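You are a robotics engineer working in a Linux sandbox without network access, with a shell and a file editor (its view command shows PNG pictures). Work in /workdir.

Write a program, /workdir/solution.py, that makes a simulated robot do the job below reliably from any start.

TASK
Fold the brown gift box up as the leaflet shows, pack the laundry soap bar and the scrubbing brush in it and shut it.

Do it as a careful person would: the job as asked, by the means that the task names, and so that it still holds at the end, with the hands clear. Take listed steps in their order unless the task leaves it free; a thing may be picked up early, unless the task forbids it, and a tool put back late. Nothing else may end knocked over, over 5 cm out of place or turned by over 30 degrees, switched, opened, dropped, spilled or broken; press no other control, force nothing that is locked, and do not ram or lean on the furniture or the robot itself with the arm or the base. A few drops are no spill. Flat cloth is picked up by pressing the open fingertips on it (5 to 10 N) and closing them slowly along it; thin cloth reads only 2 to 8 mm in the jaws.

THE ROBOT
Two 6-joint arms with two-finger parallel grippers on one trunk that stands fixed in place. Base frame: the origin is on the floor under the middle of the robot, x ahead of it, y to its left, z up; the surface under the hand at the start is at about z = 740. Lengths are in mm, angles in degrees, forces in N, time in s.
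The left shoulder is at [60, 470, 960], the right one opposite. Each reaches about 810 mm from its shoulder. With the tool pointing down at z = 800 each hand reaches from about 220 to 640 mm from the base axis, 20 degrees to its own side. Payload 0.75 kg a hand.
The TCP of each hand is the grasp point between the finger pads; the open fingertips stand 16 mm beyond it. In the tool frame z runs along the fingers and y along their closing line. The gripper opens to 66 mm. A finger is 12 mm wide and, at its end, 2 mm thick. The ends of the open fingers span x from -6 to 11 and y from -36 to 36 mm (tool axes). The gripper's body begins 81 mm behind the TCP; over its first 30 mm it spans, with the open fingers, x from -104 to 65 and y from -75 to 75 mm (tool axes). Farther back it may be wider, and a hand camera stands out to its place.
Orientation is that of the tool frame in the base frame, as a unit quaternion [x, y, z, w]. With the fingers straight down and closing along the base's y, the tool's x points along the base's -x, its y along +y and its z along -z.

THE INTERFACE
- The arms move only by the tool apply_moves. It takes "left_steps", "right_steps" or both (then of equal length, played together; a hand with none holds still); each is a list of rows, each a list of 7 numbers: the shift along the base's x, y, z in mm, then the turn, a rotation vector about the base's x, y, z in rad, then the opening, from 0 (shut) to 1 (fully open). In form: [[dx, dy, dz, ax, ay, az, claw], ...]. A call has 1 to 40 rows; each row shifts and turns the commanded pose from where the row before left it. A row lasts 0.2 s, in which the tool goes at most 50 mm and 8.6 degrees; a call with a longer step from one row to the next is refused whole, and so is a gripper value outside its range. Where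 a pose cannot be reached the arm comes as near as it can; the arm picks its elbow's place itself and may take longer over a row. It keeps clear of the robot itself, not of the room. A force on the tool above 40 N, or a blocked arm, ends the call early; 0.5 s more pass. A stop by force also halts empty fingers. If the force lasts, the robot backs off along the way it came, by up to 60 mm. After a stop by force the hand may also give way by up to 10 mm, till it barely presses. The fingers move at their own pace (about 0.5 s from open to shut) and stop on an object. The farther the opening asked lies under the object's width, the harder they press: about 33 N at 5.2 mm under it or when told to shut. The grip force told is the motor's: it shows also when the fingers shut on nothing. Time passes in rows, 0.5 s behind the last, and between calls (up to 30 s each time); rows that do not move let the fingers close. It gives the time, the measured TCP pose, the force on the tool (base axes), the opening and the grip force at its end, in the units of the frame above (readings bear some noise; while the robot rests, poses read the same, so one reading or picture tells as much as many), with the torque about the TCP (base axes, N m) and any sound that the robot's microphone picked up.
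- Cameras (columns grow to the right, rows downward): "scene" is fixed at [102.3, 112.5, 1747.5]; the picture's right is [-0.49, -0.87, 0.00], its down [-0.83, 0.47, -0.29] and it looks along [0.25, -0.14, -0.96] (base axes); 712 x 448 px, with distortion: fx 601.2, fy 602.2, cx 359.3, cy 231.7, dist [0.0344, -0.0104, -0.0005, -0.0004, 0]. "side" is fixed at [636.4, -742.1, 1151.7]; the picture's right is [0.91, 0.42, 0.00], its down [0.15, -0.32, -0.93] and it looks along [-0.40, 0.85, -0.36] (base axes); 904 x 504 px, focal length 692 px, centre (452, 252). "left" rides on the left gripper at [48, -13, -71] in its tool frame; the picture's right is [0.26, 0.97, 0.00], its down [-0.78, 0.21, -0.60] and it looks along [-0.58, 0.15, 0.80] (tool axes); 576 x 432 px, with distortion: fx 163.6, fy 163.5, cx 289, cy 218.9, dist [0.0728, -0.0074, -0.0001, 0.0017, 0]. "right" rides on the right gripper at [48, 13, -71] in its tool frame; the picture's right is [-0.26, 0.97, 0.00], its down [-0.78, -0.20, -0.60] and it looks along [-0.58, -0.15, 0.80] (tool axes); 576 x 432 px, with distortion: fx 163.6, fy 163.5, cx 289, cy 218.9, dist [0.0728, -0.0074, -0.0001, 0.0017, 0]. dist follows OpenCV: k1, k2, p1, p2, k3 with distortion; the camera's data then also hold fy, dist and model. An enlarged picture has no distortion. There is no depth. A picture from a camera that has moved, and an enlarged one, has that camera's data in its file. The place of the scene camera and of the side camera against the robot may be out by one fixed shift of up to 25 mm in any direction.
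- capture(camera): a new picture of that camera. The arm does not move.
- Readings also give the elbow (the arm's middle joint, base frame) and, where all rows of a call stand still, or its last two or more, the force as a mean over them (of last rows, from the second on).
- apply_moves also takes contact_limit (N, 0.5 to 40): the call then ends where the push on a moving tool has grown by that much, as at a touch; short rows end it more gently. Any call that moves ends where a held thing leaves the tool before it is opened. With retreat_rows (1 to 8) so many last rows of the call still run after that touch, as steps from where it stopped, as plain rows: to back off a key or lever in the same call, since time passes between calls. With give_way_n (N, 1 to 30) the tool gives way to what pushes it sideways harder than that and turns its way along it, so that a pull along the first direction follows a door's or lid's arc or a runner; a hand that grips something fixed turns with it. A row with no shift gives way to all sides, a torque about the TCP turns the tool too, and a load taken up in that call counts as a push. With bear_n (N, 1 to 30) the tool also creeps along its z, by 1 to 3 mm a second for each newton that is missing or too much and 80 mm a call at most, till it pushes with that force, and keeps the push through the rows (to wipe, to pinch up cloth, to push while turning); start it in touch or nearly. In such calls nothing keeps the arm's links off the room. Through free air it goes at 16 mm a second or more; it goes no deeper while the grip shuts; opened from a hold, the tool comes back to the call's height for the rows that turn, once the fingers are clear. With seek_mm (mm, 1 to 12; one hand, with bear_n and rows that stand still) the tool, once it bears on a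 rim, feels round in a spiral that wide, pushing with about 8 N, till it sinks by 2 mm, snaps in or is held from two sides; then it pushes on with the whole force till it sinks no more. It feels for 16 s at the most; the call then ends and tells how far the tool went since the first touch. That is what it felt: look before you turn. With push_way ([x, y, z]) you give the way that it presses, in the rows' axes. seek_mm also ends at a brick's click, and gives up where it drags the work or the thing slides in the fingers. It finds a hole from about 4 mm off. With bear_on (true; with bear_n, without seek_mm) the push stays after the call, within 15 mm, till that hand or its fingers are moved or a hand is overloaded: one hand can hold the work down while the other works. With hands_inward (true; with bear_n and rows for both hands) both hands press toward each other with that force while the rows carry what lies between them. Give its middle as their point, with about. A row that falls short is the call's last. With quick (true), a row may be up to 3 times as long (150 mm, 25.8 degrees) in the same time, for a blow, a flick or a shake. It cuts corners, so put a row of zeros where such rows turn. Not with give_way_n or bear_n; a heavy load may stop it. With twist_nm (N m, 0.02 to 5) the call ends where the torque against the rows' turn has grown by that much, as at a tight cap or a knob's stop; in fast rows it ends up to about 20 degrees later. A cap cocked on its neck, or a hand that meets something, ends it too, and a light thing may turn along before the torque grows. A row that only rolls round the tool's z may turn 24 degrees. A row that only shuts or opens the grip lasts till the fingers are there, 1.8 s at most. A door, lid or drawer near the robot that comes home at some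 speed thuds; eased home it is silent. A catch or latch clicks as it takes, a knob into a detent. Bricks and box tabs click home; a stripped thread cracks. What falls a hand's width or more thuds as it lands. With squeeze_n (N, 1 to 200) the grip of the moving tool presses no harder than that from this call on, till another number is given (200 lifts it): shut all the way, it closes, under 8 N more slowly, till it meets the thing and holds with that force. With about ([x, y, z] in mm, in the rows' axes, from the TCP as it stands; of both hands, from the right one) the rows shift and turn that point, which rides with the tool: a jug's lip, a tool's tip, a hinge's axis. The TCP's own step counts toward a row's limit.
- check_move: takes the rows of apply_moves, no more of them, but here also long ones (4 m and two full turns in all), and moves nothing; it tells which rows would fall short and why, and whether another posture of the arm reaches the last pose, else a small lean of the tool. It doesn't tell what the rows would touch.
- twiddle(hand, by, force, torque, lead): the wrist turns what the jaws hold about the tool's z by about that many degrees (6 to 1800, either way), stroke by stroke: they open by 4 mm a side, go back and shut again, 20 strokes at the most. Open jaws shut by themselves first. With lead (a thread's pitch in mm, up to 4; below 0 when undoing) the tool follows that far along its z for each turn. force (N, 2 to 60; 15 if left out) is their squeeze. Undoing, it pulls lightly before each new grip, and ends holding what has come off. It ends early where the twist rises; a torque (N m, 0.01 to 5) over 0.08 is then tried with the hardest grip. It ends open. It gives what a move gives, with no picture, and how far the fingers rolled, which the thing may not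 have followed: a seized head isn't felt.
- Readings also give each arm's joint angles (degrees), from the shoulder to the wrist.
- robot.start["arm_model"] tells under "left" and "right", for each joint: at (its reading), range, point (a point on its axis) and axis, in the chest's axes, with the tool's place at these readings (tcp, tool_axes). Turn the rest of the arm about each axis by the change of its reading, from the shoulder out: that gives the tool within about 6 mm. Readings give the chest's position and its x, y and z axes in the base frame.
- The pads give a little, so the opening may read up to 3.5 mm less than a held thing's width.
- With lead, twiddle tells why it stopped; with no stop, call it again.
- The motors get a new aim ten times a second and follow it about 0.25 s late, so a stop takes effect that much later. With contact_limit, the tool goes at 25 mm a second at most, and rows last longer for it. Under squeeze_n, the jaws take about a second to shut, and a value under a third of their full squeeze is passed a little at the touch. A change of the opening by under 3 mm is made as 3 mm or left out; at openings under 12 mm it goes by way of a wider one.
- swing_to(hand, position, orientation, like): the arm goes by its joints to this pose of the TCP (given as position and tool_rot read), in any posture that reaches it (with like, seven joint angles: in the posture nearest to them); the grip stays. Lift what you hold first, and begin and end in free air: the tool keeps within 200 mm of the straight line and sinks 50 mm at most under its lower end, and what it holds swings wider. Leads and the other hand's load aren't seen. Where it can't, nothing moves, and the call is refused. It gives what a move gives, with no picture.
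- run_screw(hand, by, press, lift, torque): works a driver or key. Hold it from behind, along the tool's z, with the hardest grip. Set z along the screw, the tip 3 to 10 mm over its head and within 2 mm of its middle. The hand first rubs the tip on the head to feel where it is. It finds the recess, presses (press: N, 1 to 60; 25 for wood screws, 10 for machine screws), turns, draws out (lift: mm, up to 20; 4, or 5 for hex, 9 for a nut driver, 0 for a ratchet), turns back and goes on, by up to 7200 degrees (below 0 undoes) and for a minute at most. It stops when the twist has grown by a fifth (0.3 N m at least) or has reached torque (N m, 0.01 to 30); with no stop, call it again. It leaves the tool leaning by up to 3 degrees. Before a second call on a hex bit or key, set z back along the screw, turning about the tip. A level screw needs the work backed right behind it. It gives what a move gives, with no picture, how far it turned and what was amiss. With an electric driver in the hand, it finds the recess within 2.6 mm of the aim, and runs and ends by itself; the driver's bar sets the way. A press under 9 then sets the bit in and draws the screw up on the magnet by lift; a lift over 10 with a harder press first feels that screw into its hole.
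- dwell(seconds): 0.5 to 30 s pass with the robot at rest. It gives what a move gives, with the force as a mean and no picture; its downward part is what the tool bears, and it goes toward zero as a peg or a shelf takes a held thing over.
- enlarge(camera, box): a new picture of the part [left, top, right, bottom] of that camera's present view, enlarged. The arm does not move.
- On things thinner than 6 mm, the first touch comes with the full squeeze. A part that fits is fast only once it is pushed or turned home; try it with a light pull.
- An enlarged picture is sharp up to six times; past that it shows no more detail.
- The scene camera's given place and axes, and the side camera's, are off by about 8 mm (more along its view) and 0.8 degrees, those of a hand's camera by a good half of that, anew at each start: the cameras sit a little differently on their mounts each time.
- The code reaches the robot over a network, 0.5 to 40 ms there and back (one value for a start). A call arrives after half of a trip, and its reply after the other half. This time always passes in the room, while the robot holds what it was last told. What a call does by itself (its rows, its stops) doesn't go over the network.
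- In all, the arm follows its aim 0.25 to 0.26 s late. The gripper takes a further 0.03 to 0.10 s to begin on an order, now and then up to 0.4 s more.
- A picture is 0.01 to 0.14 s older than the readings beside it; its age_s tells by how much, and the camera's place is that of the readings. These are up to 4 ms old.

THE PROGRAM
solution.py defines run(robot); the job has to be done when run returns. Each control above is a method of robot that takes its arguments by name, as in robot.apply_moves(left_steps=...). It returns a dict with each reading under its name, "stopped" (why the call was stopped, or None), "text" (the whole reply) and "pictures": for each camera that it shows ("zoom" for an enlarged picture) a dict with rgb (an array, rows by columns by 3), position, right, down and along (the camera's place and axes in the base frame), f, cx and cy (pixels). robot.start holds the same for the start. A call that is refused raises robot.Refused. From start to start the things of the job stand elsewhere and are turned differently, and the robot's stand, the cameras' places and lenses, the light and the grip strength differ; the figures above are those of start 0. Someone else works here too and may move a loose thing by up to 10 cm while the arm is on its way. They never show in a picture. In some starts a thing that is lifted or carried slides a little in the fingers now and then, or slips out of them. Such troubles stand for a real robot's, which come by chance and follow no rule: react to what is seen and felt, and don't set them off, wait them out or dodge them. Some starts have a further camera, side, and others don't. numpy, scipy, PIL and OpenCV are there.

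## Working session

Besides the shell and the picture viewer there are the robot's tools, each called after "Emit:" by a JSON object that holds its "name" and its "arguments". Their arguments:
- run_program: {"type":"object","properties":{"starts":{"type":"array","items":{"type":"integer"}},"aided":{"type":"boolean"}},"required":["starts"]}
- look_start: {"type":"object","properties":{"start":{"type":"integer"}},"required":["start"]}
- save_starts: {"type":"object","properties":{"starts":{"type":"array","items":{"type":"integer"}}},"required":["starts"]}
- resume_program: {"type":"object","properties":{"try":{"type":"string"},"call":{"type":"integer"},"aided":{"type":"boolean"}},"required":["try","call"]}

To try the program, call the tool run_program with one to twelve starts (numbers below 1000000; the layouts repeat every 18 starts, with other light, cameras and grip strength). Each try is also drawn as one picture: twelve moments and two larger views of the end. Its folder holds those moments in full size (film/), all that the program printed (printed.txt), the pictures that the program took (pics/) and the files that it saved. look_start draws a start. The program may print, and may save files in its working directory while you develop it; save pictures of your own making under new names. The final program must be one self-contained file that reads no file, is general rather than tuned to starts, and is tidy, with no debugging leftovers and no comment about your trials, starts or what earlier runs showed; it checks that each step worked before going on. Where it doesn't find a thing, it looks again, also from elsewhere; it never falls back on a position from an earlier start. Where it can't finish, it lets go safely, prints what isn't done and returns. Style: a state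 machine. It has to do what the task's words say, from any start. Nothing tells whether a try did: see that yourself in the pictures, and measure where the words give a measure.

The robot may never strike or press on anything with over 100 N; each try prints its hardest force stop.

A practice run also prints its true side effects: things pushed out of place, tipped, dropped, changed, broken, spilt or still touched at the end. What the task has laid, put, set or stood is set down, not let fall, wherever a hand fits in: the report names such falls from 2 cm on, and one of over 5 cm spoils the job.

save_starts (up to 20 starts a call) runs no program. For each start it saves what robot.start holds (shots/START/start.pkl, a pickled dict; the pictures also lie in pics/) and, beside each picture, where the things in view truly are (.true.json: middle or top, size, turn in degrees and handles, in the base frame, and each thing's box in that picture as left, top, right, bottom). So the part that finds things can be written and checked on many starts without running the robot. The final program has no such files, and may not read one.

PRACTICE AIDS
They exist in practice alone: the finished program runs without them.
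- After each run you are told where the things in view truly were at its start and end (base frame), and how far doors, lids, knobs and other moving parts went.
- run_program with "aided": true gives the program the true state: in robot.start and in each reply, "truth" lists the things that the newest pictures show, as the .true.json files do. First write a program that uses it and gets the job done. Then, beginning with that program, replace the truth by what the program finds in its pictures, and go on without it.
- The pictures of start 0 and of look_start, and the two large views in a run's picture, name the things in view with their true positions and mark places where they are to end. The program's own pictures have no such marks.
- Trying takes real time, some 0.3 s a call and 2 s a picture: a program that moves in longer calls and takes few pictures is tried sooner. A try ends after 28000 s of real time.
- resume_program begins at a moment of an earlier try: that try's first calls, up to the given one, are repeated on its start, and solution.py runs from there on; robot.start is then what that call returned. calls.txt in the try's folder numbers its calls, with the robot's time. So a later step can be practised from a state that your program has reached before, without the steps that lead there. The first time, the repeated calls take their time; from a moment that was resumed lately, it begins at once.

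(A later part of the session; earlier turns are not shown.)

```bash
cd /workdir && cat src/m3_plan.py
```

```text
# ---------------------------------------------------------------- planning

SIZES = {"soap bar": np.array([105.0, 48.0, 28.0]), "brush": np.array([100.0, 44.0, 31.0])}
LEAFLET = np.array([(x, y, z) for x, z in ((0, 0), (90, 285)) for y in (-215, 215)], float)
LOW_JOINTS = np.array([-170.0, -95.0, 8.0, -160.0, 16.0, -162.0])
HIGH_JOINTS = np.array([170.0, 66.0, 165.0, 160.0, 120.0, 162.0])
LONGEST_STRETCH = 585.0
HOVER = 90.0
BODY_BERTH = 33.0  # the arms refuse to come nearer to the robot's body
TRIFLING, EASY, BEARABLE = 1.2, 3.0, 4.0  # costs of plans
PARKED = {"left": np.array([12.0, -25.0, 115.0, 0.0, 80.0, 0.0]), "right": np.array([12.0, -25.0, 115.0, 0.0, 80.0, 0.0])}


@dataclass
class World:
    """What is known of the room. The x of `edge` and of `leaflet` points away from the robot."""
    box: Frame
    edge: Frame
    leaflet: Frame
    things: dict
    angles: dict
    ends: tuple = (-np.inf, np.inf)  # of the table, along the y of `edge`
    failed: tuple = ()  # hands and poses from which a step went wrong

    def distance(self, points, skip=(), berth=BODY_BERTH):
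        """Distance from points to the robot's platform and trunk (less a berth), the leaflet and the loose things."""
        nearest = np.minimum(cuboid_distance(points, *PLATFORM), np.hypot(points[..., 0], points[..., 1]) - TRUNK_RADIUS) - berth
        local = self.leaflet.inverse()(points)
        nearest = np.minimum(nearest, np.maximum(0.3 * local[..., 2] - 0.95 * local[..., 0], abs(local[..., 1]) - 260))
        for name, frame in self.things.items():
            if name not in skip:
                size = SIZES[name]
                nearest = np.minimum(nearest, cuboid_distance(frame.inverse()(points), size * (-0.5, -0.5, 0),
                                                              size * (0.5, 0.5, 1)))
        return nearest

    def room(self, points):
        """Distance from points to anything but the arms."""
        to_box = box_distance(self.box.inverse()(points), self.angles)
        return np.minimum(np.minimum(self.distance(points), to_box), points[..., 2] - TABLE_Z)


@dataclass
class Way:
    """One way in which a hand may do its part of a step, as key poses in the box frame."""
    cost: float
    keys: list
    style: object = None


class Choice:
    """Ways with equally many key poses, less those that would run into the table or the box."""

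    def __init__(self, ways, stages, touched=()):
        tcp = np.array([[key.tcp for key in way.keys] for way in ways])
        rot = np.array([[key.rot for key in way.keys] for way in ways])
        width = np.array([[key.width for key in way.keys] for way in ways])
        balls = hand_balls(tcp, rot, width)
        fingers, body = balls[..., :FINGER_COUNT, :], balls[..., FINGER_COUNT:, :]
        room = (body[..., 2] - HAND_RADII[FINGER_COUNT:]).min((1, 2)) - 8
        for key, angles in stages:
            room = np.minimum(room, (box_distance(body[:, key], angles) - HAND_RADII[FINGER_COUNT:]).min(1) - 8)
            room = np.minimum(room, (box_distance(fingers[:, key], angles, touched) - HAND_RADII[:FINGER_COUNT]).min(1))
        keep = np.flatnonzero(room > 0)
        self.ways = [ways[i] for i in keep]
        self.tcp, self.rot, self.width = tcp[keep], rot[keep], width[keep]
        self.cost = np.array([way.cost for way in self.ways]) + np.maximum(0, 1 - room[keep] / 6)

    def within_reach(self, hand, world, touched=()):
        """The numbers of the ways that this arm can go, with their costs and the arm's spheres."""
        tcp, rot = world.box(self.tcp), world.box.rot @ self.rot
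        q, stretch, _, _ = arm_inverse(hand, tcp, rot)
        slack = np.minimum(q - LOW_JOINTS, HIGH_JOINTS - q).min((1, 2))
        stretch = stretch.max(1)
        smooth = abs(np.diff(q, axis=1)).max((1, 2)) < 120
        found = np.flatnonzero((slack > 0) & (stretch < LONGEST_STRETCH) & smooth)
        balls = arm_balls(hand, tcp[found], rot[found], self.width[found])
        room = (world.distance(balls, touched) - ARM_RADII).min((1, 2))
        cost = (self.cost[found] + np.maximum(0, 1 - slack[found] / 15) + np.maximum(0, stretch[found] - 545) / 40
                + np.maximum(0, 1 - room / 30))
        for who, pose in world.failed:
            alike = (np.linalg.norm(tcp[found, 0] - pose.tcp, axis=1) < 12) & (abs(rot[found, 0] - pose.rot).max((1, 2)) < 0.12)
            cost += 0.7 * alike * (who == hand)
        free = room > 8
        return found[free], cost[free], balls[free]


@functools.cache
def tool_turns(leans, azimuths, rolls):
    """Orientations of the tool that point down, upright or leaning, each with its lean."""
    return [(lean, tool_axes(turn(Z, azimuth) @ (sind(lean), 0, -cosd(lean)), Y) @ turn(Z, roll))
            for lean in leans for azimuth in range(0, 360, azimuths if lean else 360) for roll in range(0, 360, rolls)]


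def anchor_ways(spots, leans=(0, 15, 28, 40), azimuths=30, rolls=45):
    """Shut fingers that press on one of these spots."""
    return [Way((lean / 35) ** 2, [tip_at(spot + Z * (HOVER - 20), rot), tip_at(spot, rot)], spot)
            for spot in spots for lean, rot in tool_turns(leans, azimuths, rolls)]


@dataclass
class Plan:
    """Which hand works in which way, and how the other one holds the box meanwhile."""
    cost: float
    hand: str
    way: Way
    anchor: Way = None


def crowding(gaps):
    """What it costs that the arms come this near to each other."""
    return np.where(gaps > 12, np.maximum(0, 45 - gaps) / 15, np.inf)


def best_plan(step, world, enough=0.0):
    """The cheapest plan for a step, or the first whose cost is low enough, or None."""
    best = None
    for hand in HANDS:
        numbers, costs, balls = step.work.within_reach(hand, world, step.touched)
        if len(numbers) and step.anchors:
            holds, hold_costs, hold_balls = step.anchors.within_reach(OTHER[hand], world, step.touched)
            spots = np.array([step.anchors.ways[i].style for i in holds]).reshape(-1, 3)
            hold_costs = hold_costs + np.where(world.edge.inverse()(world.box(spots))[:, 0] > 25, 0, np.inf)
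        for i in np.argsort(costs)[:12]:
            way = step.work.ways[numbers[i]]
            bound = best.cost if best else 12.0
            if costs[i] >= bound or (cost := costs[i] + step.surcharge(hand, way, world)) >= bound:
                continue
            if not step.anchors:
                best = Plan(cost, hand, way)
                continue
            totals = cost + hold_costs + step.anchor_cost(way, spots)
            order = np.argsort(totals)
            for first in range(0, len(order), 60):
                some = order[first:first + 60]
                if totals[some[0]] >= bound:
                    break
                hovering, *pressing = hold_balls[some].swapaxes(0, 1)
                gaps = [arm_gap(balls[i, [0, -1]], hovering), *(arm_gap(balls[i], key) for key in pressing)]
                paid = totals[some] + crowding(np.min(gaps, axis=0))
                if paid.min() < bound:
                    bound = paid.min()
                    best = Plan(bound, hand, way, step.anchors.ways[holds[some[paid.argmin()]]])
            if best and best.cost <= enough:
                return best
    return best


def plan_cost(step, world):
    plan = best_plan(step, world, enough=TRIFLING)
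    return max(TRIFLING, plan.cost) if plan and plan.cost < BEARABLE else 2 * BEARABLE


def can_take(hand, pose):
    q, stretch, _, _ = arm_inverse(hand, pose.tcp, pose.rot)
    return stretch < 600 and (q > LOW_JOINTS - 2).all() and (q < HIGH_JOINTS + 2).all()


def joint_line(hand, start, end, count):
    """Poses along a straight line between two sets of joint angles and openings."""
    return [posed(hand, q) for q in np.linspace(start, end, count)]


def find_route(rig, world, goals, busy=None, laden=None):
    """Postures through which the arms get to their goals without touching anything, or None.

    A hand without a goal comes back if it makes way; a busy one stays.
    """
    starts = {hand: rig.pose(hand) if hand == busy else rig.aim[hand] for hand in HANDS}
    goals, stops = {**starts, **goals}, {}
    for hand in HANDS:
        raised = [pose.shifted(Z * 110) for pose in (starts[hand], goals[hand])]
        stops[hand] = [posture(hand, starts[hand]), posture(hand, goals[hand]), np.append(PARKED[hand], goals[hand].width)]
        stops[hand] += [posture(hand, pose) for pose in raised if can_take(hand, pose)]
        if hand == busy:
            del stops[hand][2:]

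    @functools.cache
    def sweep(hand, a, b):
        poses = joint_line(hand, stops[hand][a], stops[hand][b], 16)
        balls = np.array([arm_balls(hand, pose.tcp, pose.rot, pose.width) for pose in poses])
        room = (world.room(balls) - ARM_RADII).min(1)
        if hand == laden:
            load = np.array([pose.tip() + np.outer((-32, 0, 32), pose.rot[:, 0]) for pose in poses])
            room = np.minimum(room, world.room(load).min(1) - 28)
        return balls, room

    def is_free(here, there):
        (left, left_room), (right, right_room) = (sweep(hand, a, b) for hand, a, b in zip(HANDS, here, there))
        between = np.array([arm_gap(one, other[None])[0] for one, other in zip(left, right)])
        return all(room.min() > min(30, *room[[0, -1]] - 4, *room[[0, -1]] * 0.6) and room[1:-1].min() > min(8, room[0] - 4)
                   for room in (left_room, right_room, between))

    def duration(here, there):
        return 15 + max(abs(stops[hand][a] - stops[hand][b])[:6].max() for hand, a, b in zip(HANDS, here, there))

    pairs = list(itertools.product(*(range(len(stops[hand])) for hand in HANDS)))
    queue, reached = [(0.0, [(0, 0)])], set()
    while queue:
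        time, route = heapq.heappop(queue)
        if route[-1] in reached or (len(route) > 1 and not is_free(*route[-2:])):
            continue
        if route[-1] == (1, 1):
            return [{hand: stops[hand][i] for hand, i in zip(HANDS, pair) if hand != busy} for pair in route]
        reached.add(route[-1])
        for pair in pairs:
            heapq.heappush(queue, (time + duration(route[-1], pair), route + [pair]))
    return None


def go_along(rig, route, step=49.0):
    paths = {hand: [] for hand in route[0]}
    for here, there in zip(route, route[1:]):
        count = 1
        for hand in paths:
            poses = joint_line(hand, here[hand], there[hand], 9)
            for a, b in zip(poses, poses[1:]):
                spin = np.degrees(np.linalg.norm(to_rotvec(b.rot @ a.rot.T)))
                count = max(count, 8 * np.linalg.norm(b.tcp - a.tcp) / 42, 8 * spin / 7.8)
        for hand in paths:
            paths[hand] += joint_line(hand, here[hand], there[hand], int(count) + 2)[1:]
    rig.move(paths, step=step, angle=8.5)


def travel(rig, world, goals, laden=None):
    """Takes the hands through free air to their goals."""
    if not (route := find_route(rig, world, goals, laden=laden)):
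        raise Trouble("no free way for the arms")
    go_along(rig, route, 25.0 if laden else 49.0)
```

```bash
cd /workdir && cat src/m7_job.py src/m8_states.py
```

```text
# ---------------------------------------------------------------- what is still to be folded

def across_from(side):
    return grid(-PANELS[side].out[0] * np.array([20, 45, 70]), (-100, -50, 0, 50, 100))


def ears_of(side):
    return [ear for ear in EARS if PANELS[ear].parent == side]


def short_of(angles, name, goal, kind):
    """Whether a crease needs a step of this kind. The goal is eased once the step has been repeated."""
    return angles[name] < goal - 2.5 * max(0, angles.get((kind, name), 0) - 1)


def side_steps(angles):
    steps = []
    for name in SIDES:
        if angles[name] < 5:
            steps.append(Nick(name, angles, (-40, 0, 40)))
        elif short_of(angles, name, 86, Fold) and max(angles[ear] for ear in ears_of(name)) < 30:
            steps.append(Fold(name, angles, (-50, 0, 50), across_from(name)))
    return steps


def ear_steps(angles):
    steps = []
    for side in SIDES:
        ears = [TuckEar(ear, angles) for ear in ears_of(side) if short_of(angles, ear, 80, TuckEar)]
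        steps += ears or [StandSide(side, angles, across_from(side))] * short_of(angles, side, 83, StandSide)
    return steps


def front_steps(angles):
    if angles["tabs"]:
        return [] if angles.get("seated") else [SeatTabs(angles)]
    if angles["front wall"] > 30:
        leaning = [side for side in SIDES if short_of(angles, side, 83, StandSide)]
        return [StandSide(side, angles, across_from(side)) for side in leaning] or [RollOver(angles)]
    if edge_of("inner wall", angles)[2] > 6:
        return [RaiseFront(angles)]
    return [Nick("inner wall", angles, (-15, 0, 15))]


def lid_edge_steps(angles):
    steps, angles = [], {**angles, "back wall": 0.0, "lid": 0.0}
    for name in (*WINGS, "lid flap"):
        out = PANELS[name].out
        offsets = np.array([210.0, 222.0, 235.0]) * out[0] if name in WINGS else (-40, 0, 40)
        if angles[name] < 5:
            steps.append(Nick(name, angles, offsets))
        elif name in WINGS and short_of(angles, name, 88, Fold):
            spots = grid(-out[0] * np.array([0, 25, 50, 72]), (185, 215, 245))
            steps.append(Fold(name, angles, offsets, spots, top=175.0, press=22.0))
        elif short_of(angles, name, 42, Fold):
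            steps.append(Fold(name, angles, offsets, grid((-60, -30, 0, 30, 60), (192, 207, 222)), top=104.0, press=0.0))
    return steps


def back_steps(angles):
    slope = angles["back wall"] + angles["lid"]
    return [RaiseBack(angles)] if short_of({**angles, "back wall": slope}, "back wall", 17, RaiseBack) else []


def pack_steps(angles):
    return [Pack(name, angles) for name in SIZES if not angles[name]]


def lid_steps(angles):
    if angles["back wall"] + angles["lid"] > 170:
        return []
    return [RaiseBack(angles, [wing]) for wing in WINGS if angles.get(f"{wing} splayed")] or back_steps(angles) or [ShutLid(angles)]


STAGES = [side_steps, ear_steps, front_steps, lid_edge_steps, back_steps, pack_steps, lid_steps]


def steps_ahead(stage, angles):
    """The steps that will be needed in this stage and the next ones, each with its weight in choosing a place."""
    ahead, stages = [], STAGES[STAGES.index(stage):]
    for weight, wanted in zip((1.0, 0.3, 0.3) if stage is back_steps else (1.0, 0.3), stages):
        while steps := wanted(angles):
            ahead += [(step, weight) for step in steps]
            for step in steps:
                angles = {**angles, **step.result}
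    return ahead


def lookout(hand, target, distance):
    """A pose in which the hand's camera has a point on the table well in view, from the side of its own shoulder.

    The hand leans as much as it can without the wrist coming straight.
    """
    heading = (target - SHOULDER[hand]) * (1, 1, 0)
    most = np.degrees(np.arcsin(np.clip((np.linalg.norm(heading) - 215) / (distance + WRIST_TO_TCP), 0.1, 0.72)))
    for lean in np.arange(most, 0, -1.5):
        ahead = unit(heading) * sind(lean) - Z * cosd(lean)
        tcp = target - ahead * distance
        tcp -= unit(heading) * max(0, np.linalg.norm((tcp - ahead * WRIST_TO_TCP - SHOULDER[hand])[:2]) - 500)
        pose = Pose(tcp, tool_axes(ahead, np.cross(Z, heading)), 0.0)
        if posture(hand, pose)[4] > 21:
            break
    return pose


def alike(one, other, shift, degrees):
    """Whether two places of a loose thing differ by less than this. Its ends are not told apart."""
    return np.linalg.norm(one.origin - other.origin) < shift and abs(one.rot[:, 0] @ other.rot[:, 0]) > cosd(degrees)


class Job:
    def __init__(self, robot):
        self.rig, self.sight = Rig(robot), Sight()
        self.world = self.scene = self.load = None
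        self.doubtful, self.failed_looks = [], 0
        self.done = {"tabs": 0, **dict.fromkeys(SIZES, 0)}

    def view(self, source, picture=None, hidden=()):
        """A picture with the robot left out of it, and so are what it carries and the loose things named."""
        rig = self.rig
        view = View(source, picture or rig.picture(source), rig.reading(source) if source in HANDS else None)
        view.camera = self.sight.camera(view)
        balls = [arm_balls(hand, *vars(rig.pose(hand)).values()) for hand in HANDS]
        things = {name: self.world.things[name] for name in hidden}
        if self.load:
            things[self.load.name] = self.load.frame(rig)
        blocks = [(frame, block(name).min(0) - 6, block(name).max(0) + 6) for name, frame in things.items()]
        view.mask(np.vstack(balls), np.tile(ARM_RADII, 2), [(Frame(np.eye(3), np.zeros(3)), *map(np.array, PLATFORM)), *blocks])
        return view

    def close_up(self):
        """An enlarged view of the box from the scene camera."""
        size = np.array(self.scene.maps.shape[1::-1])
        pixels = self.scene.project(self.world.box(np.vstack(slabs(self.world.angles))))
        half = max(np.ptp(pixels, axis=0) / size * 0.5 + 0.07)
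        if half > 0.42:
            return self.view("scene")
        middle = np.clip((pixels.min(0) + pixels.max(0)) / 2, half * size, (1 - half) * size)
        return self.view("scene", self.rig.enlarged("scene", [*(middle - half * size), *(middle + half * size)]))

    def adopt(self):
        """Takes over what the sight has made of the last views."""
        self.done["tabs"] = int("click" in self.rig.heard)
        for name in ROLL if self.done["tabs"] else ():
            self.sight.assume_angle(name, 90.0, 0.5)
        self.world = replace(self.world, box=self.sight.box, angles={**self.sight.angles, **self.done})
        for hand in HANDS:
            self.rig.recalibrate(self.sight.calibration(hand))

    def grounds(self, views):
        """The views laid onto the table, less the box and, where they are known, the leaflet and the floor."""
        world, grounds = self.world, [Ground(view) for view in views]
        for ground in grounds:
            ground.leave_out([world.box(corners) for corners in slabs(world.angles)])
            if world.edge:
                ground.leave_out([world.leaflet(LEAFLET)], 16)
                ground.known &= (ground.cells - world.edge.origin[:2]) @ world.edge.rot[:2, 0] > 0
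        return grounds

    def see_room(self, views):
        """Finds the table's edge and the leaflet."""
        world, near = self.world, self.world.box.flat()
        world.edge = None
        grounds = self.grounds(views)
        world.edge, world.ends = find_table(grounds)
        world.leaflet = find_leaflet(grounds, world.edge, near)[1]

    def unpacked(self):
        return [name for name in SIZES if not self.done[name]]

    def missing(self):
        return [name for name in self.unpacked() if name not in self.world.things]

    def see_things(self, views, names):
        """Looks for these loose things."""
        grounds, things = self.grounds(views) if names else [], self.world.things
        for ground in grounds:
            steep = np.linalg.norm(ground.cells - ground.eye[:2], axis=-1) < 1.8 * (ground.eye[2] - TABLE_Z)
            ground.known &= steep & (ground.cells[..., 0] > PLATFORM[1][0] + 15)
        for name in sorted(self.unpacked(), key=lambda name: name in names):
            fit, frame = find_thing(name, grounds, self.world.box.flat(), 700) if name in names else (0, None)
            if fit > 0.36:
                things[name] = frame
            for ground in grounds if name in things else ():
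                ground.leave_out([things[name](block(name))], 4)

    def first_look(self):
        views = [self.view(source, self.rig.robot.start["pictures"][source]) for source in ("scene", *HANDS)]
        for view in views[1:]:
            self.sight.see_fingers(view)
        self.sight.search_box(views, np.array([400.0, 0.0, 0.0]), 450, 180)
        self.sight.refine(views, rounds=9)
        self.scene, self.world = views[0], World(self.sight.box, None, None, {}, self.sight.angles)
        self.adopt()
        self.see_room(views)
        self.see_things(views, SIZES)

    def look_round(self, target, distance):
        """Draws both hands back to where their cameras see a point. After a failure they look from elsewhere."""
        aside = 70 * turn(Z, 130 * self.failed_looks)[:, 0] * bool(self.failed_looks)
        travel(self.rig, self.world, {hand: lookout(hand, target + aside, distance + 50 * (self.failed_looks % 2)) for hand in HANDS})
        return [*map(self.view, HANDS)]

    def survey(self, wide=False):
        """Looks at the box with the hands' cameras and the scene camera, and returns the views."""
        world, wide = self.world, wide or self.failed_looks > 0
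        doubtful = [name for name in self.doubtful if not (name in ROLL and self.done["tabs"])]
        corners = [corners for name, corners in zip(PANELS, slabs(world.angles)) if name in doubtful or not doubtful]
        views = self.look_round(world.box(np.vstack(corners).mean(0) * (0.7, 0.7, 0)), 420 if wide else 300)
        views.insert(0, self.view("scene") if wide else self.close_up())
        self.failed_looks += 1
        self.sight.track(views, doubtful)
        self.doubtful, self.failed_looks = [], 0
        self.adopt()
        self.see_things(views, self.missing())
        return views

    def look_for_missing(self):
        """Looks over one part of the table after another until no loose thing is missing."""
        for target in ((420, -280), (420, 280), (600, -100), (300, 0)):
            if self.missing():
                self.see_things([*self.look_round(np.array([*target, TABLE_Z]), 400), self.view("scene")], self.missing())

    def glance(self, hand, slid=1.0):
        """Makes sure from close by that the box is where it was, and learns how the hand stands to it."""
        sight, views = self.sight, [self.view(hand, hidden=self.world.things)]
        sight.loosen(slid)
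        if not any(sight.try_refine(views, doubt=doubt) for doubt in (2.5, 6.5)):
            if not sight.try_refine([self.close_up(), self.view(OTHER[hand])], least=0.5):
                raise Trouble("the box is not where it was")
            any(sight.try_refine(views, doubt=doubt, least=least) for doubt, least in ((14, 0.5), (2.5, 0.2)))
        self.adopt()
        return self.world.box

    def expect(self, angles, doubt=6.0):
        for name, angle in angles.items():
            if name in CREASES:
                self.sight.assume_angle(name, angle, doubt)
            else:
                self.done[name] = angle
        self.adopt()

    def expect_box(self, place, doubt):
        self.sight.assume(Sight.PART["box"], place, (doubt / 2, doubt / 2, doubt / 5))

    def spot(self, name, hand):
        """Looks at a loose thing from above it, and makes sure that it is still where it was."""
        things, grounds = self.world.things, self.grounds([self.view(hand)])
        before = things.pop(name)
        grounds[0].leave_out([frame(block(other)) for other, frame in things.items()], 4)
        fit, frame = find_thing(name, grounds, before.flat(), 130)
        if fit < 0.3:
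            raise Trouble(f"the {name} is no longer there")
        things[name] = frame if frame.rot[:, 0] @ before.rot[:, 0] > 0 else frame @ Frame(turn(Z, 180), np.zeros(3))
        if not alike(frame, before, 20, 15):
            raise Trouble(f"the {name} has been moved")

    def make_sure_of(self, name, hand):
        """A last look before the fingers come down round a loose thing."""
        ground, = self.grounds([self.view(hand)])
        core = self.world.things[name](block(name) * (0.75, 0.75, 1))
        cells = ground.known & (ground.cover([core], ground.SHAPE, ground.CORNER) > 0)
        self.note(f"sure {likeness_of(name, ground)[cells].sum() / (cells.sum() + 1):.2f} of {cells.sum()}")
        if likeness_of(name, ground)[cells].sum() < LEAST_LIKENESS[name] * cells.sum():
            del self.world.things[name]
            raise Trouble(f"the {name} has been moved")

    def parked(self, hand):
        return Pose(*arm_forward(hand, PARKED[hand])[:2], 0.0)

    def carry_out(self, step, plan):
        goals = step.approach(plan, self.world)
        travel(self.rig, self.world, {OTHER[plan.hand]: self.parked(OTHER[plan.hand]), **goals})
        self.rig.settle(*goals, within=3, tries=1)
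        step.look(self, plan)
        self.doubtful = [name for name in step.result if name in CREASES]
        self.world.failed += tuple(goals.items())
        step.perform(self, plan)
        self.expect({**step.result, (type(step), step.name): self.done.get((type(step), step.name), 0) + 1})
        self.survey()
        if step.worked(self.world.angles):
            self.world.failed = ()

    def withdraw(self):
        """Takes the load off the hands, and draws them back and up from whatever they touch. One that pins the box goes last."""
        rig = self.rig
        if self.load and self.load.is_held(rig):
            self.load.put_back(self)
        self.load = None
        for hand in sorted(HANDS, key=lambda hand: -rig.effort(hand)[2]):
            here = rig.pose(hand)
            if here.tcp[2] < TABLE_Z + 170:
                loose = here.opened(min(JAW, here.width + 14))
                back = loose.shifted(Z * 12 - here.rot[:, 2] * 30)
                rig.go(hand, loose, squeeze_n=200)
                rig.go(hand, back, back.shifted(Z * 70), step=15)

    def move_box(self, goal):
        for _ in range(3):
            if move := plan_move(self.world, goal):
                self.carry_out(*move)
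            off = self.world.box.flat() - goal
            if not move or np.hypot(*off[:2]) < 14 and abs(wrap(off[2])) < 5:
                return

    def clear_away(self, within):
        """Takes away one of the loose things that lie this near to the work. False if there is none that can be."""
        near = [name for name, frame in self.world.things.items() if from_work(frame.origin) < within]
        for name in sorted(near, key=lambda name: not within_grasp(name, self.world)):
            if not within_grasp(name, self.world) and (move := plan_fetch(name, self.world)):
                self.carry_out(*move)
            if move := plan_park(name, self.world):
                self.carry_out(*move)
                return True
        return False

    def make_way(self, stage, steps):
        """Moves the box to where one of the steps can be done, or else a loose thing that is in the way."""
        later = steps_ahead(stage, self.world.angles)
        place = choose_place(self.world, steps, later, EASY)
        if place is None and stage is not pack_steps and self.clear_away(360):
            return
        if place is None and (place := choose_place(self.world, steps, later, BEARABLE - 0.2)) is None:
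            self.world.failed = ()
            raise Trouble("no place on the table suits the next step")
        self.move_box(place)

    def advance(self, stage):
        """Does one step of a stage, or something that makes one possible. True once the stage is complete."""
        steps = stage(self.world.angles)
        plans = [(plan, step) for step in steps if (plan := best_plan(step, self.world)) and plan.cost < BEARABLE]
        loose = [step.name for step in steps if isinstance(step, Pack)]
        if plans:
            plan, step = min(plans, key=lambda pair: pair[0].cost)
            self.carry_out(step, plan)
        elif loose and self.missing():
            raise Trouble(f"the {self.missing()[0]} is not to be seen")
        elif loose and not any(within_grasp(name, self.world) for name in loose):
            if not (move := plan_fetch(loose[0], self.world)):
                del self.world.things[loose[0]]
                raise Trouble(f"the {loose[0]} is out of reach")
            self.carry_out(*move)
        elif steps:
            self.make_way(stage, steps)
        return not steps


# ---------------------------------------------------------------- the state machine

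class State(enum.Enum):
    LOOK = "find the box, the soap bar and the brush"
    CLEAR = "make room for the work"
    SIDES = "raise the sides"
    EARS = "turn the ears in"
    FRONT = "roll the front wall over the ears and lock its tabs"
    LID_EDGES = "fold the lid's wings and flap"
    BACK = "raise the back wall"
    PACK = "pack the soap bar and the brush"
    SHUT = "shut the lid"
    CHECK = "see that the lid stays shut"
    DONE = "end"
    RECOVER = "draw the hands back and look again"
    GIVE_UP = "let go and tell what is not done"


AGENDA = list(State)[:list(State).index(State.DONE) + 1]
STAGE_OF = dict(zip(AGENDA[2:], STAGES))


class Machine:
    """Goes through the agenda. Each turn does one step and looks at its outcome; a trouble leads by way of RECOVER."""
    MOST_TURNS = 30
    MOST_TROUBLES = 10

    def __init__(self, job):
        self.job, self.state, self.task = job, State.LOOK, State.LOOK
        self.turns, self.troubles = collections.Counter(), collections.Counter()
        self.last_trouble = None

    def onward(self):
        return AGENDA[AGENDA.index(self.state) + 1]

    def look(self):
        if not self.job.world:
            self.job.first_look()
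        views = self.job.survey(wide=True)
        self.job.see_room(views)
        self.job.see_things(views, SIZES)
        self.job.look_for_missing()
        return self.onward()

    def clear(self):
        return self.state if self.troubles[self.state] < 4 and self.job.clear_away(250) else self.onward()

    def work(self):
        return self.onward() if self.job.advance(STAGE_OF[self.state]) else self.state

    def check(self):
        self.job.rig.wait(5)
        self.job.survey()
        return State.SHUT if lid_steps(self.job.world.angles) else self.onward()

    def recover(self):
        self.job.withdraw()
        self.job.survey()
        self.job.look_for_missing()
        return self.task

    def turn(self):
        """Handles the present state, and returns the next."""
        handlers = {State.LOOK: self.look, State.CLEAR: self.clear, State.CHECK: self.check, State.RECOVER: self.recover}
        if self.state is not State.RECOVER:
            self.task = self.state
        self.turns[self.task] += 1
        if self.turns[self.task] > self.MOST_TURNS or self.troubles[self.task] > self.MOST_TROUBLES:
            return State.GIVE_UP
        try:
            return handlers.get(self.state, self.work)()
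        except (Trouble, ValueError, LookupError) as trouble:
            self.note_trouble(trouble)
            return State.RECOVER if self.job.world else State.LOOK

    def note_trouble(self, trouble):
        self.troubles[self.task] += 1
        self.last_trouble = trouble

    def give_up(self):
        try:
            self.job.withdraw()
        except Trouble as trouble:
            print(f"The hands could not be drawn back: {trouble}")
        left = "; ".join(state.value for state in AGENDA[AGENDA.index(self.task):-1])
        print(f"Not done: {left}. Last trouble: {self.last_trouble or 'the steps had no effect'}")

    def run(self):
        while self.state not in (State.DONE, State.GIVE_UP):
            self.state = self.turn()
        if self.state is State.GIVE_UP:
            self.give_up()
        else:
            print("The box is folded, packed and shut.")


def run(robot):
    Machine(Job(robot)).run()
```

```bash
cd /workdir && cat src/m2_rig.py; cat dev/g24.py
```

```text
# ---------------------------------------------------------------- moving the arms

@dataclass
class Pose:
    """A pose of the tool with its opening."""
    tcp: np.ndarray
    rot: np.ndarray
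    width: float

    def seen_from(self, frame):
        return Pose(frame(self.tcp), frame.rot @ self.rot, self.width)

    def shifted(self, by):
        return Pose(self.tcp + by, self.rot, self.width)

    def opened(self, width):
        return Pose(self.tcp, self.rot, width)

    def tip(self, finger=0):
        """The tip of the finger on the tool's +y (1) or -y (-1) side, or the point between the tips."""
        return self.tcp + self.rot @ (TIP + Y * finger * self.width / 2)


def posture(hand, pose):
    """The joint angles and the opening for a pose."""
    return np.append(arm_inverse(hand, pose.tcp, pose.rot)[0], pose.width)


def posed(hand, q):
    return Pose(*arm_forward(hand, q)[:2], q[6])


def tip_at(point, rot, width=0.0, finger=0):
    """The pose that puts a fingertip at a point."""
    return Pose(point - rot @ (TIP + Y * finger * width / 2), rot, width)


def swung(pose, finger, axis, degrees):
    """The pose turned about one of its fingertips."""
    return tip_at(pose.tip(finger), turn(axis, degrees) @ pose.rot, pose.width, finger)


def nudged(frame, by):
    """A frame shifted by the first three numbers and turned about its origin by the last three."""
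    return Frame(from_rotvec(np.radians(by[3:])) @ frame.rot, frame.origin + by[:3])


class Calibration:
    """How an arm truly stands against its readings: offsets of its joints, of its foot and of its camera's mount."""
    SPREAD = np.array([0.6, 0.5, 0.5, 2.0, 2.0, 3.0, 6.0, 3.0, 2.5, 0.25, 0.25, 0.1, 4.3, 3.0, 4.3, 0.4, 0.4, 0.4])
    DRIFT = np.array([0.02, 0.02, 0.02, 0.06, 0.06, 0.06, 0.4, 0.4, 0.4, 0.02, 0.02, 0, 0, 0, 0, 0, 0, 0])
    MOUNT = slice(12, 18)

    def __init__(self, hand, values=np.zeros(18)):
        s, shoulder = MIRROR[hand], Frame(np.eye(3), SHOULDER[hand])
        self.hand, self.offsets = hand, np.append(values[:6], 0)
        self.foot = nudged(shoulder, values[6:12]) @ shoulder.inverse()
        axes = tool_axes((-0.5767, -0.1527 * s, 0.8025), np.array([-0.7758, -0.2052 * s, -0.5966]))
        self.mount = nudged(Frame(axes, np.array([48.0, 13.0 * s, -71.0])), values[self.MOUNT])

    def true_pose(self, read):
        return posed(self.hand, posture(self.hand, read) + self.offsets).seen_from(self.foot)

    def read_posture(self, pose):
        return posture(self.hand, pose.seen_from(self.foot.inverse())) - self.offsets

    def camera(self, pose):
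        return Frame(pose.rot, pose.tcp) @ self.mount


class Rig:
    """The robot's two arms.

    `aim` is where each tool would rest now if nothing touched it. What is `sent` differs from that by the joints'
    sag, and by their friction, which makes each joint trail in the direction of its `lead`.
    """

    def __init__(self, robot):
        self.robot = robot
        self.reply = robot.start
        self.heard = ""
        self.calibration = {hand: Calibration(hand) for hand in HANDS}
        self.aim = {hand: self.pose(hand) for hand in HANDS}
        self.lead = {hand: np.zeros(6) for hand in HANDS}
        self.sent = {hand: self.command(hand) for hand in HANDS}

    def take(self, reply):
        if "left_position" in reply:
            self.reply = reply
            self.heard += reply["text"]
        return reply

    def recalibrate(self, calibration):
        hand = calibration.hand
        self.aim[hand] = calibration.true_pose(posed(hand, self.calibration[hand].read_posture(self.aim[hand])))
        self.calibration[hand] = calibration

    def pose(self, hand):
        return self.calibration[hand].true_pose(self.reading(hand))

    def reading(self, hand):
        rot = Rotation.from_quat(self.reply[f"{hand}_tool_rot"]).as_matrix()
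        width = float(np.clip(self.reply[f"{hand}_width"], 0, JAW))
        return Pose(np.array(self.reply[f"{hand}_position"], float), rot, width)

    def joints(self, hand):
        return np.delete(self.reply[f"{hand}_joint angles"], 2)

    def effort(self, hand):
        """The force with which the tool pushes."""
        return -np.array(self.reply[f"{hand}_force"], float)

    def moment(self, hand):
        return np.array(self.reply[f"{hand}_moment"], float)

    def command(self, hand):
        q = self.calibration[hand].read_posture(self.aim[hand])
        return posed(hand, q + np.append(JOINT_PLAY * self.lead[hand] - JOINT_SAG, 0))

    def next_row(self, hand):
        """The row that takes the command as near to the aim as one row can."""
        last, goal = self.sent[hand], self.command(hand)
        shift, spin = capped(goal.tcp - last.tcp, 49.5), capped(to_rotvec(goal.rot @ last.rot.T), np.radians(8.5))
        self.sent[hand] = Pose(last.tcp + shift, from_rotvec(spin) @ last.rot, goal.width)
        return [*map(float, shift), *map(float, spin), float(np.clip(goal.width / JAW, 0, 1))]

    def rows_to(self, hand, poses, step, angle, stuck):
        rows = []
        for pose in poses:
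            start = self.aim[hand]
            shift, spin = pose.tcp - start.tcp, to_rotvec(pose.rot @ start.rot.T)
            count = int(np.ceil(max(np.linalg.norm(shift) / step, np.degrees(np.linalg.norm(spin)) / angle, 1e-6)))
            for share in np.linspace(0, 1, count + 1)[1:]:
                before = posture(hand, self.aim[hand])
                self.aim[hand] = Pose(start.tcp + shift * share, from_rotvec(spin * share) @ start.rot, pose.width)
                if not stuck:
                    self.lead[hand] = np.clip(self.lead[hand] + 25 * (posture(hand, self.aim[hand]) - before)[:6], -1, 1)
                rows.append(self.next_row(hand))
        while max(map(abs, (row := self.next_row(hand))[:6])) > 1e-4:
            rows.append(row)
        return rows

    def move(self, paths, step=40.0, angle=8.0, stuck=False, **options):
        """Takes the hands through their lists of poses, together. A tool that is stuck only changes its push."""
        rows = {hand: self.rows_to(hand, poses, step, angle, stuck) for hand, poses in paths.items()}
        count = max(map(len, rows.values()))
        for hand in rows:
            rows[hand] += [[0.0] * 6 + [rows[hand][-1][6]]] * (count - len(rows[hand]))
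        for first in range(0, count, 40):
            steps = {f"{hand}_steps": part[first:first + 40] for hand, part in rows.items()}
            try:
                reply = self.take(self.robot.apply_moves(**steps, **options))
                stopped = reply["stopped"] or ("out of reach" in reply["text"] and "an arm fell short of its pose")
            except self.robot.Refused as refusal:
                stopped = str(refusal)
            if stopped:
                aims = {hand: [aim] for hand, aim in self.aim.items()}
                self.slacken()
                if "left the tool" in stopped and all(len(poses) == 1 for poses in paths.values()):
                    return self.move(aims, step, angle, stuck, **options)
                raise Trouble(stopped)

    def slacken(self):
        """After a stop, both arms are commanded to where they stand."""
        for hand in HANDS:
            self.sent[hand], self.lead[hand] = self.reading(hand).opened(self.aim[hand].width), np.zeros(6)
            sagged = posed(hand, posture(hand, self.sent[hand]) + np.append(JOINT_SAG, 0))
            self.aim[hand] = self.calibration[hand].true_pose(sagged)

    def go(self, hand, *poses, **options):
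        self.move({hand: poses}, **options)

    def settle(self, *hands, within=1.5, tries=2):
        """In free air: takes the readings as the truth about the aims, and moves again where they are off."""
        goals = {hand: self.aim[hand] for hand in hands}
        for tries_left in range(tries, -1, -1):
            for hand in hands:
                self.aim[hand] = self.pose(hand).opened(goals[hand].width)
                self.sent[hand] = self.command(hand)
            off = {hand: [goal] for hand, goal in goals.items() if np.linalg.norm(goal.tcp - self.aim[hand].tcp) > within}
            if not off or not tries_left:
                return
            self.move(off)

    def sprung(self, hand, pose, force):
        """The aim at which the soft arm pushes with that much more force than it does at `pose`."""
        jacobian = arm_forward(hand, self.joints(hand))[2]
        give = jacobian @ (jacobian[:3].T @ force / JOINT_STIFFNESS)
        return Pose(pose.tcp + 1000 * give[:3], from_rotvec(give[3:]) @ pose.rot, pose.width)

    def push(self, hand, force):
        self.go(hand, self.sprung(hand, self.aim[hand], force), stuck=True)

    def lag_force(self, hand, goal):
        """How much harder the arm would have to push to get its TCP to a goal."""
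        jacobian = arm_forward(hand, self.joints(hand))[2][:3]
        return np.linalg.solve(1000 * jacobian @ (jacobian / JOINT_STIFFNESS).T, goal.tcp - self.pose(hand).tcp)

    def lag(self, hand, goal):
        return np.linalg.norm(goal.tcp - self.pose(hand).tcp)

    def follow(self, stops, most=8.0, step=12.0, note=None):
        """Goes through stops that give each hand a pose and the force expected there. A hand that lags pushes up to `most` harder."""
        extra = dict.fromkeys(HANDS, np.zeros(3))
        for goals in stops:
            self.move({hand: [self.sprung(hand, pose, force + extra[hand])] for hand, (pose, force) in goals.items()}, step=step)
            for hand, (pose, _) in goals.items():
                extra[hand] = capped(extra[hand] + 0.6 * self.lag_force(hand, pose), most)
            if note: note("lag " + " / ".join(",".join(f"{v:.0f}" for v in pose.tcp - self.pose(hand).tcp) for hand, (pose, _) in goals.items()))

    def hold_force(self, hand, force, tries=2, within=2.5):
        """Brings the push of a tool that is stuck on something to this force."""
        for _ in range(tries):
            error = force - self.effort(hand)
            if np.linalg.norm(error) < within:
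                return
            self.push(hand, 0.7 * error)

    def touch(self, hand, pose):
        """Comes straight down to a pose, or on beyond it, until a fingertip touches something firm."""
        self.go(hand, pose.shifted(Z * 9), step=25)
        self.settle(hand, tries=0)
        free = self.effort(hand)[2]
        for depth in (1, 5, 9, 13, 17):
            self.go(hand, pose.shifted(-Z * depth), step=5)
            if free - self.effort(hand)[2] > 4.5:
                return
        raise Trouble("the finger found nothing to press on")

    def press_on(self, hand, pose, force):
        self.touch(hand, pose)
        self.hold_force(hand, force, tries=4, within=3.5)

    def lift_off(self, hand, height):
        """Takes the load off a pressing tool, and raises it, slowly at first."""
        here = self.pose(hand).opened(self.aim[hand].width)
        rising = [here.shifted(Z * z) for z in (0, 5, 10, 20, height)]
        self.go(hand, *rising, step=22)

    def wait(self, seconds):
        self.take(self.robot.dwell(seconds=seconds))

    def picture(self, camera):
        return self.take(self.robot.capture(camera=camera))["pictures"][camera]

    def enlarged(self, camera, box):
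        return self.take(self.robot.enlarge(camera=camera, box=[int(side) for side in box]))["pictures"]["zoom"]
from vt import *
import re
I=lambda v: ','.join(f'{x:.0f}' for x in v)
rows=[]
for f in sorted(glob.glob('/workdir/runs/07[013457]_*/printed.txt')):
    txt=open(f).read(); log=None
    for sec in txt.split('== RollOver')[1:]:
        sec=sec.split('\n==')[0]
        m=re.search(r'pressed tip (\S+) F \S+ A (\S+) F \S+ t=\d+ #(\d+) \((\d+),(-?\d+),(-?\d+)',sec)
        if not m: continue
        log=log or pickle.load(open(f.replace('printed.txt','log.pkl'),'rb'))
        h=OTHER[sec.split()[2]]; R=turn(Z,-int(m[6]))@pose_of(log[int(m[3])][1],h).rot
        if R[1,0]<0: x=-R[:,0]
        else: x=R[:,0]
        rows.append((np.degrees(np.arctan2(x[2],x[1])),f"{f.split('/')[3][1:].replace('_start','/')} p{m[1].split(',')[0]} A {m[2]} z {I(R[:2,2]*10)} xx {x[0]*10:.0f} n{sec.count('eased')}{' FAIL' if 'not click' in sec else ''}"))
rows.sort()
for k in range(0,len(rows),3): print(' | '.join(f'{a:3.0f} {b:44s}' for a,b in rows[k:k+3]))
```

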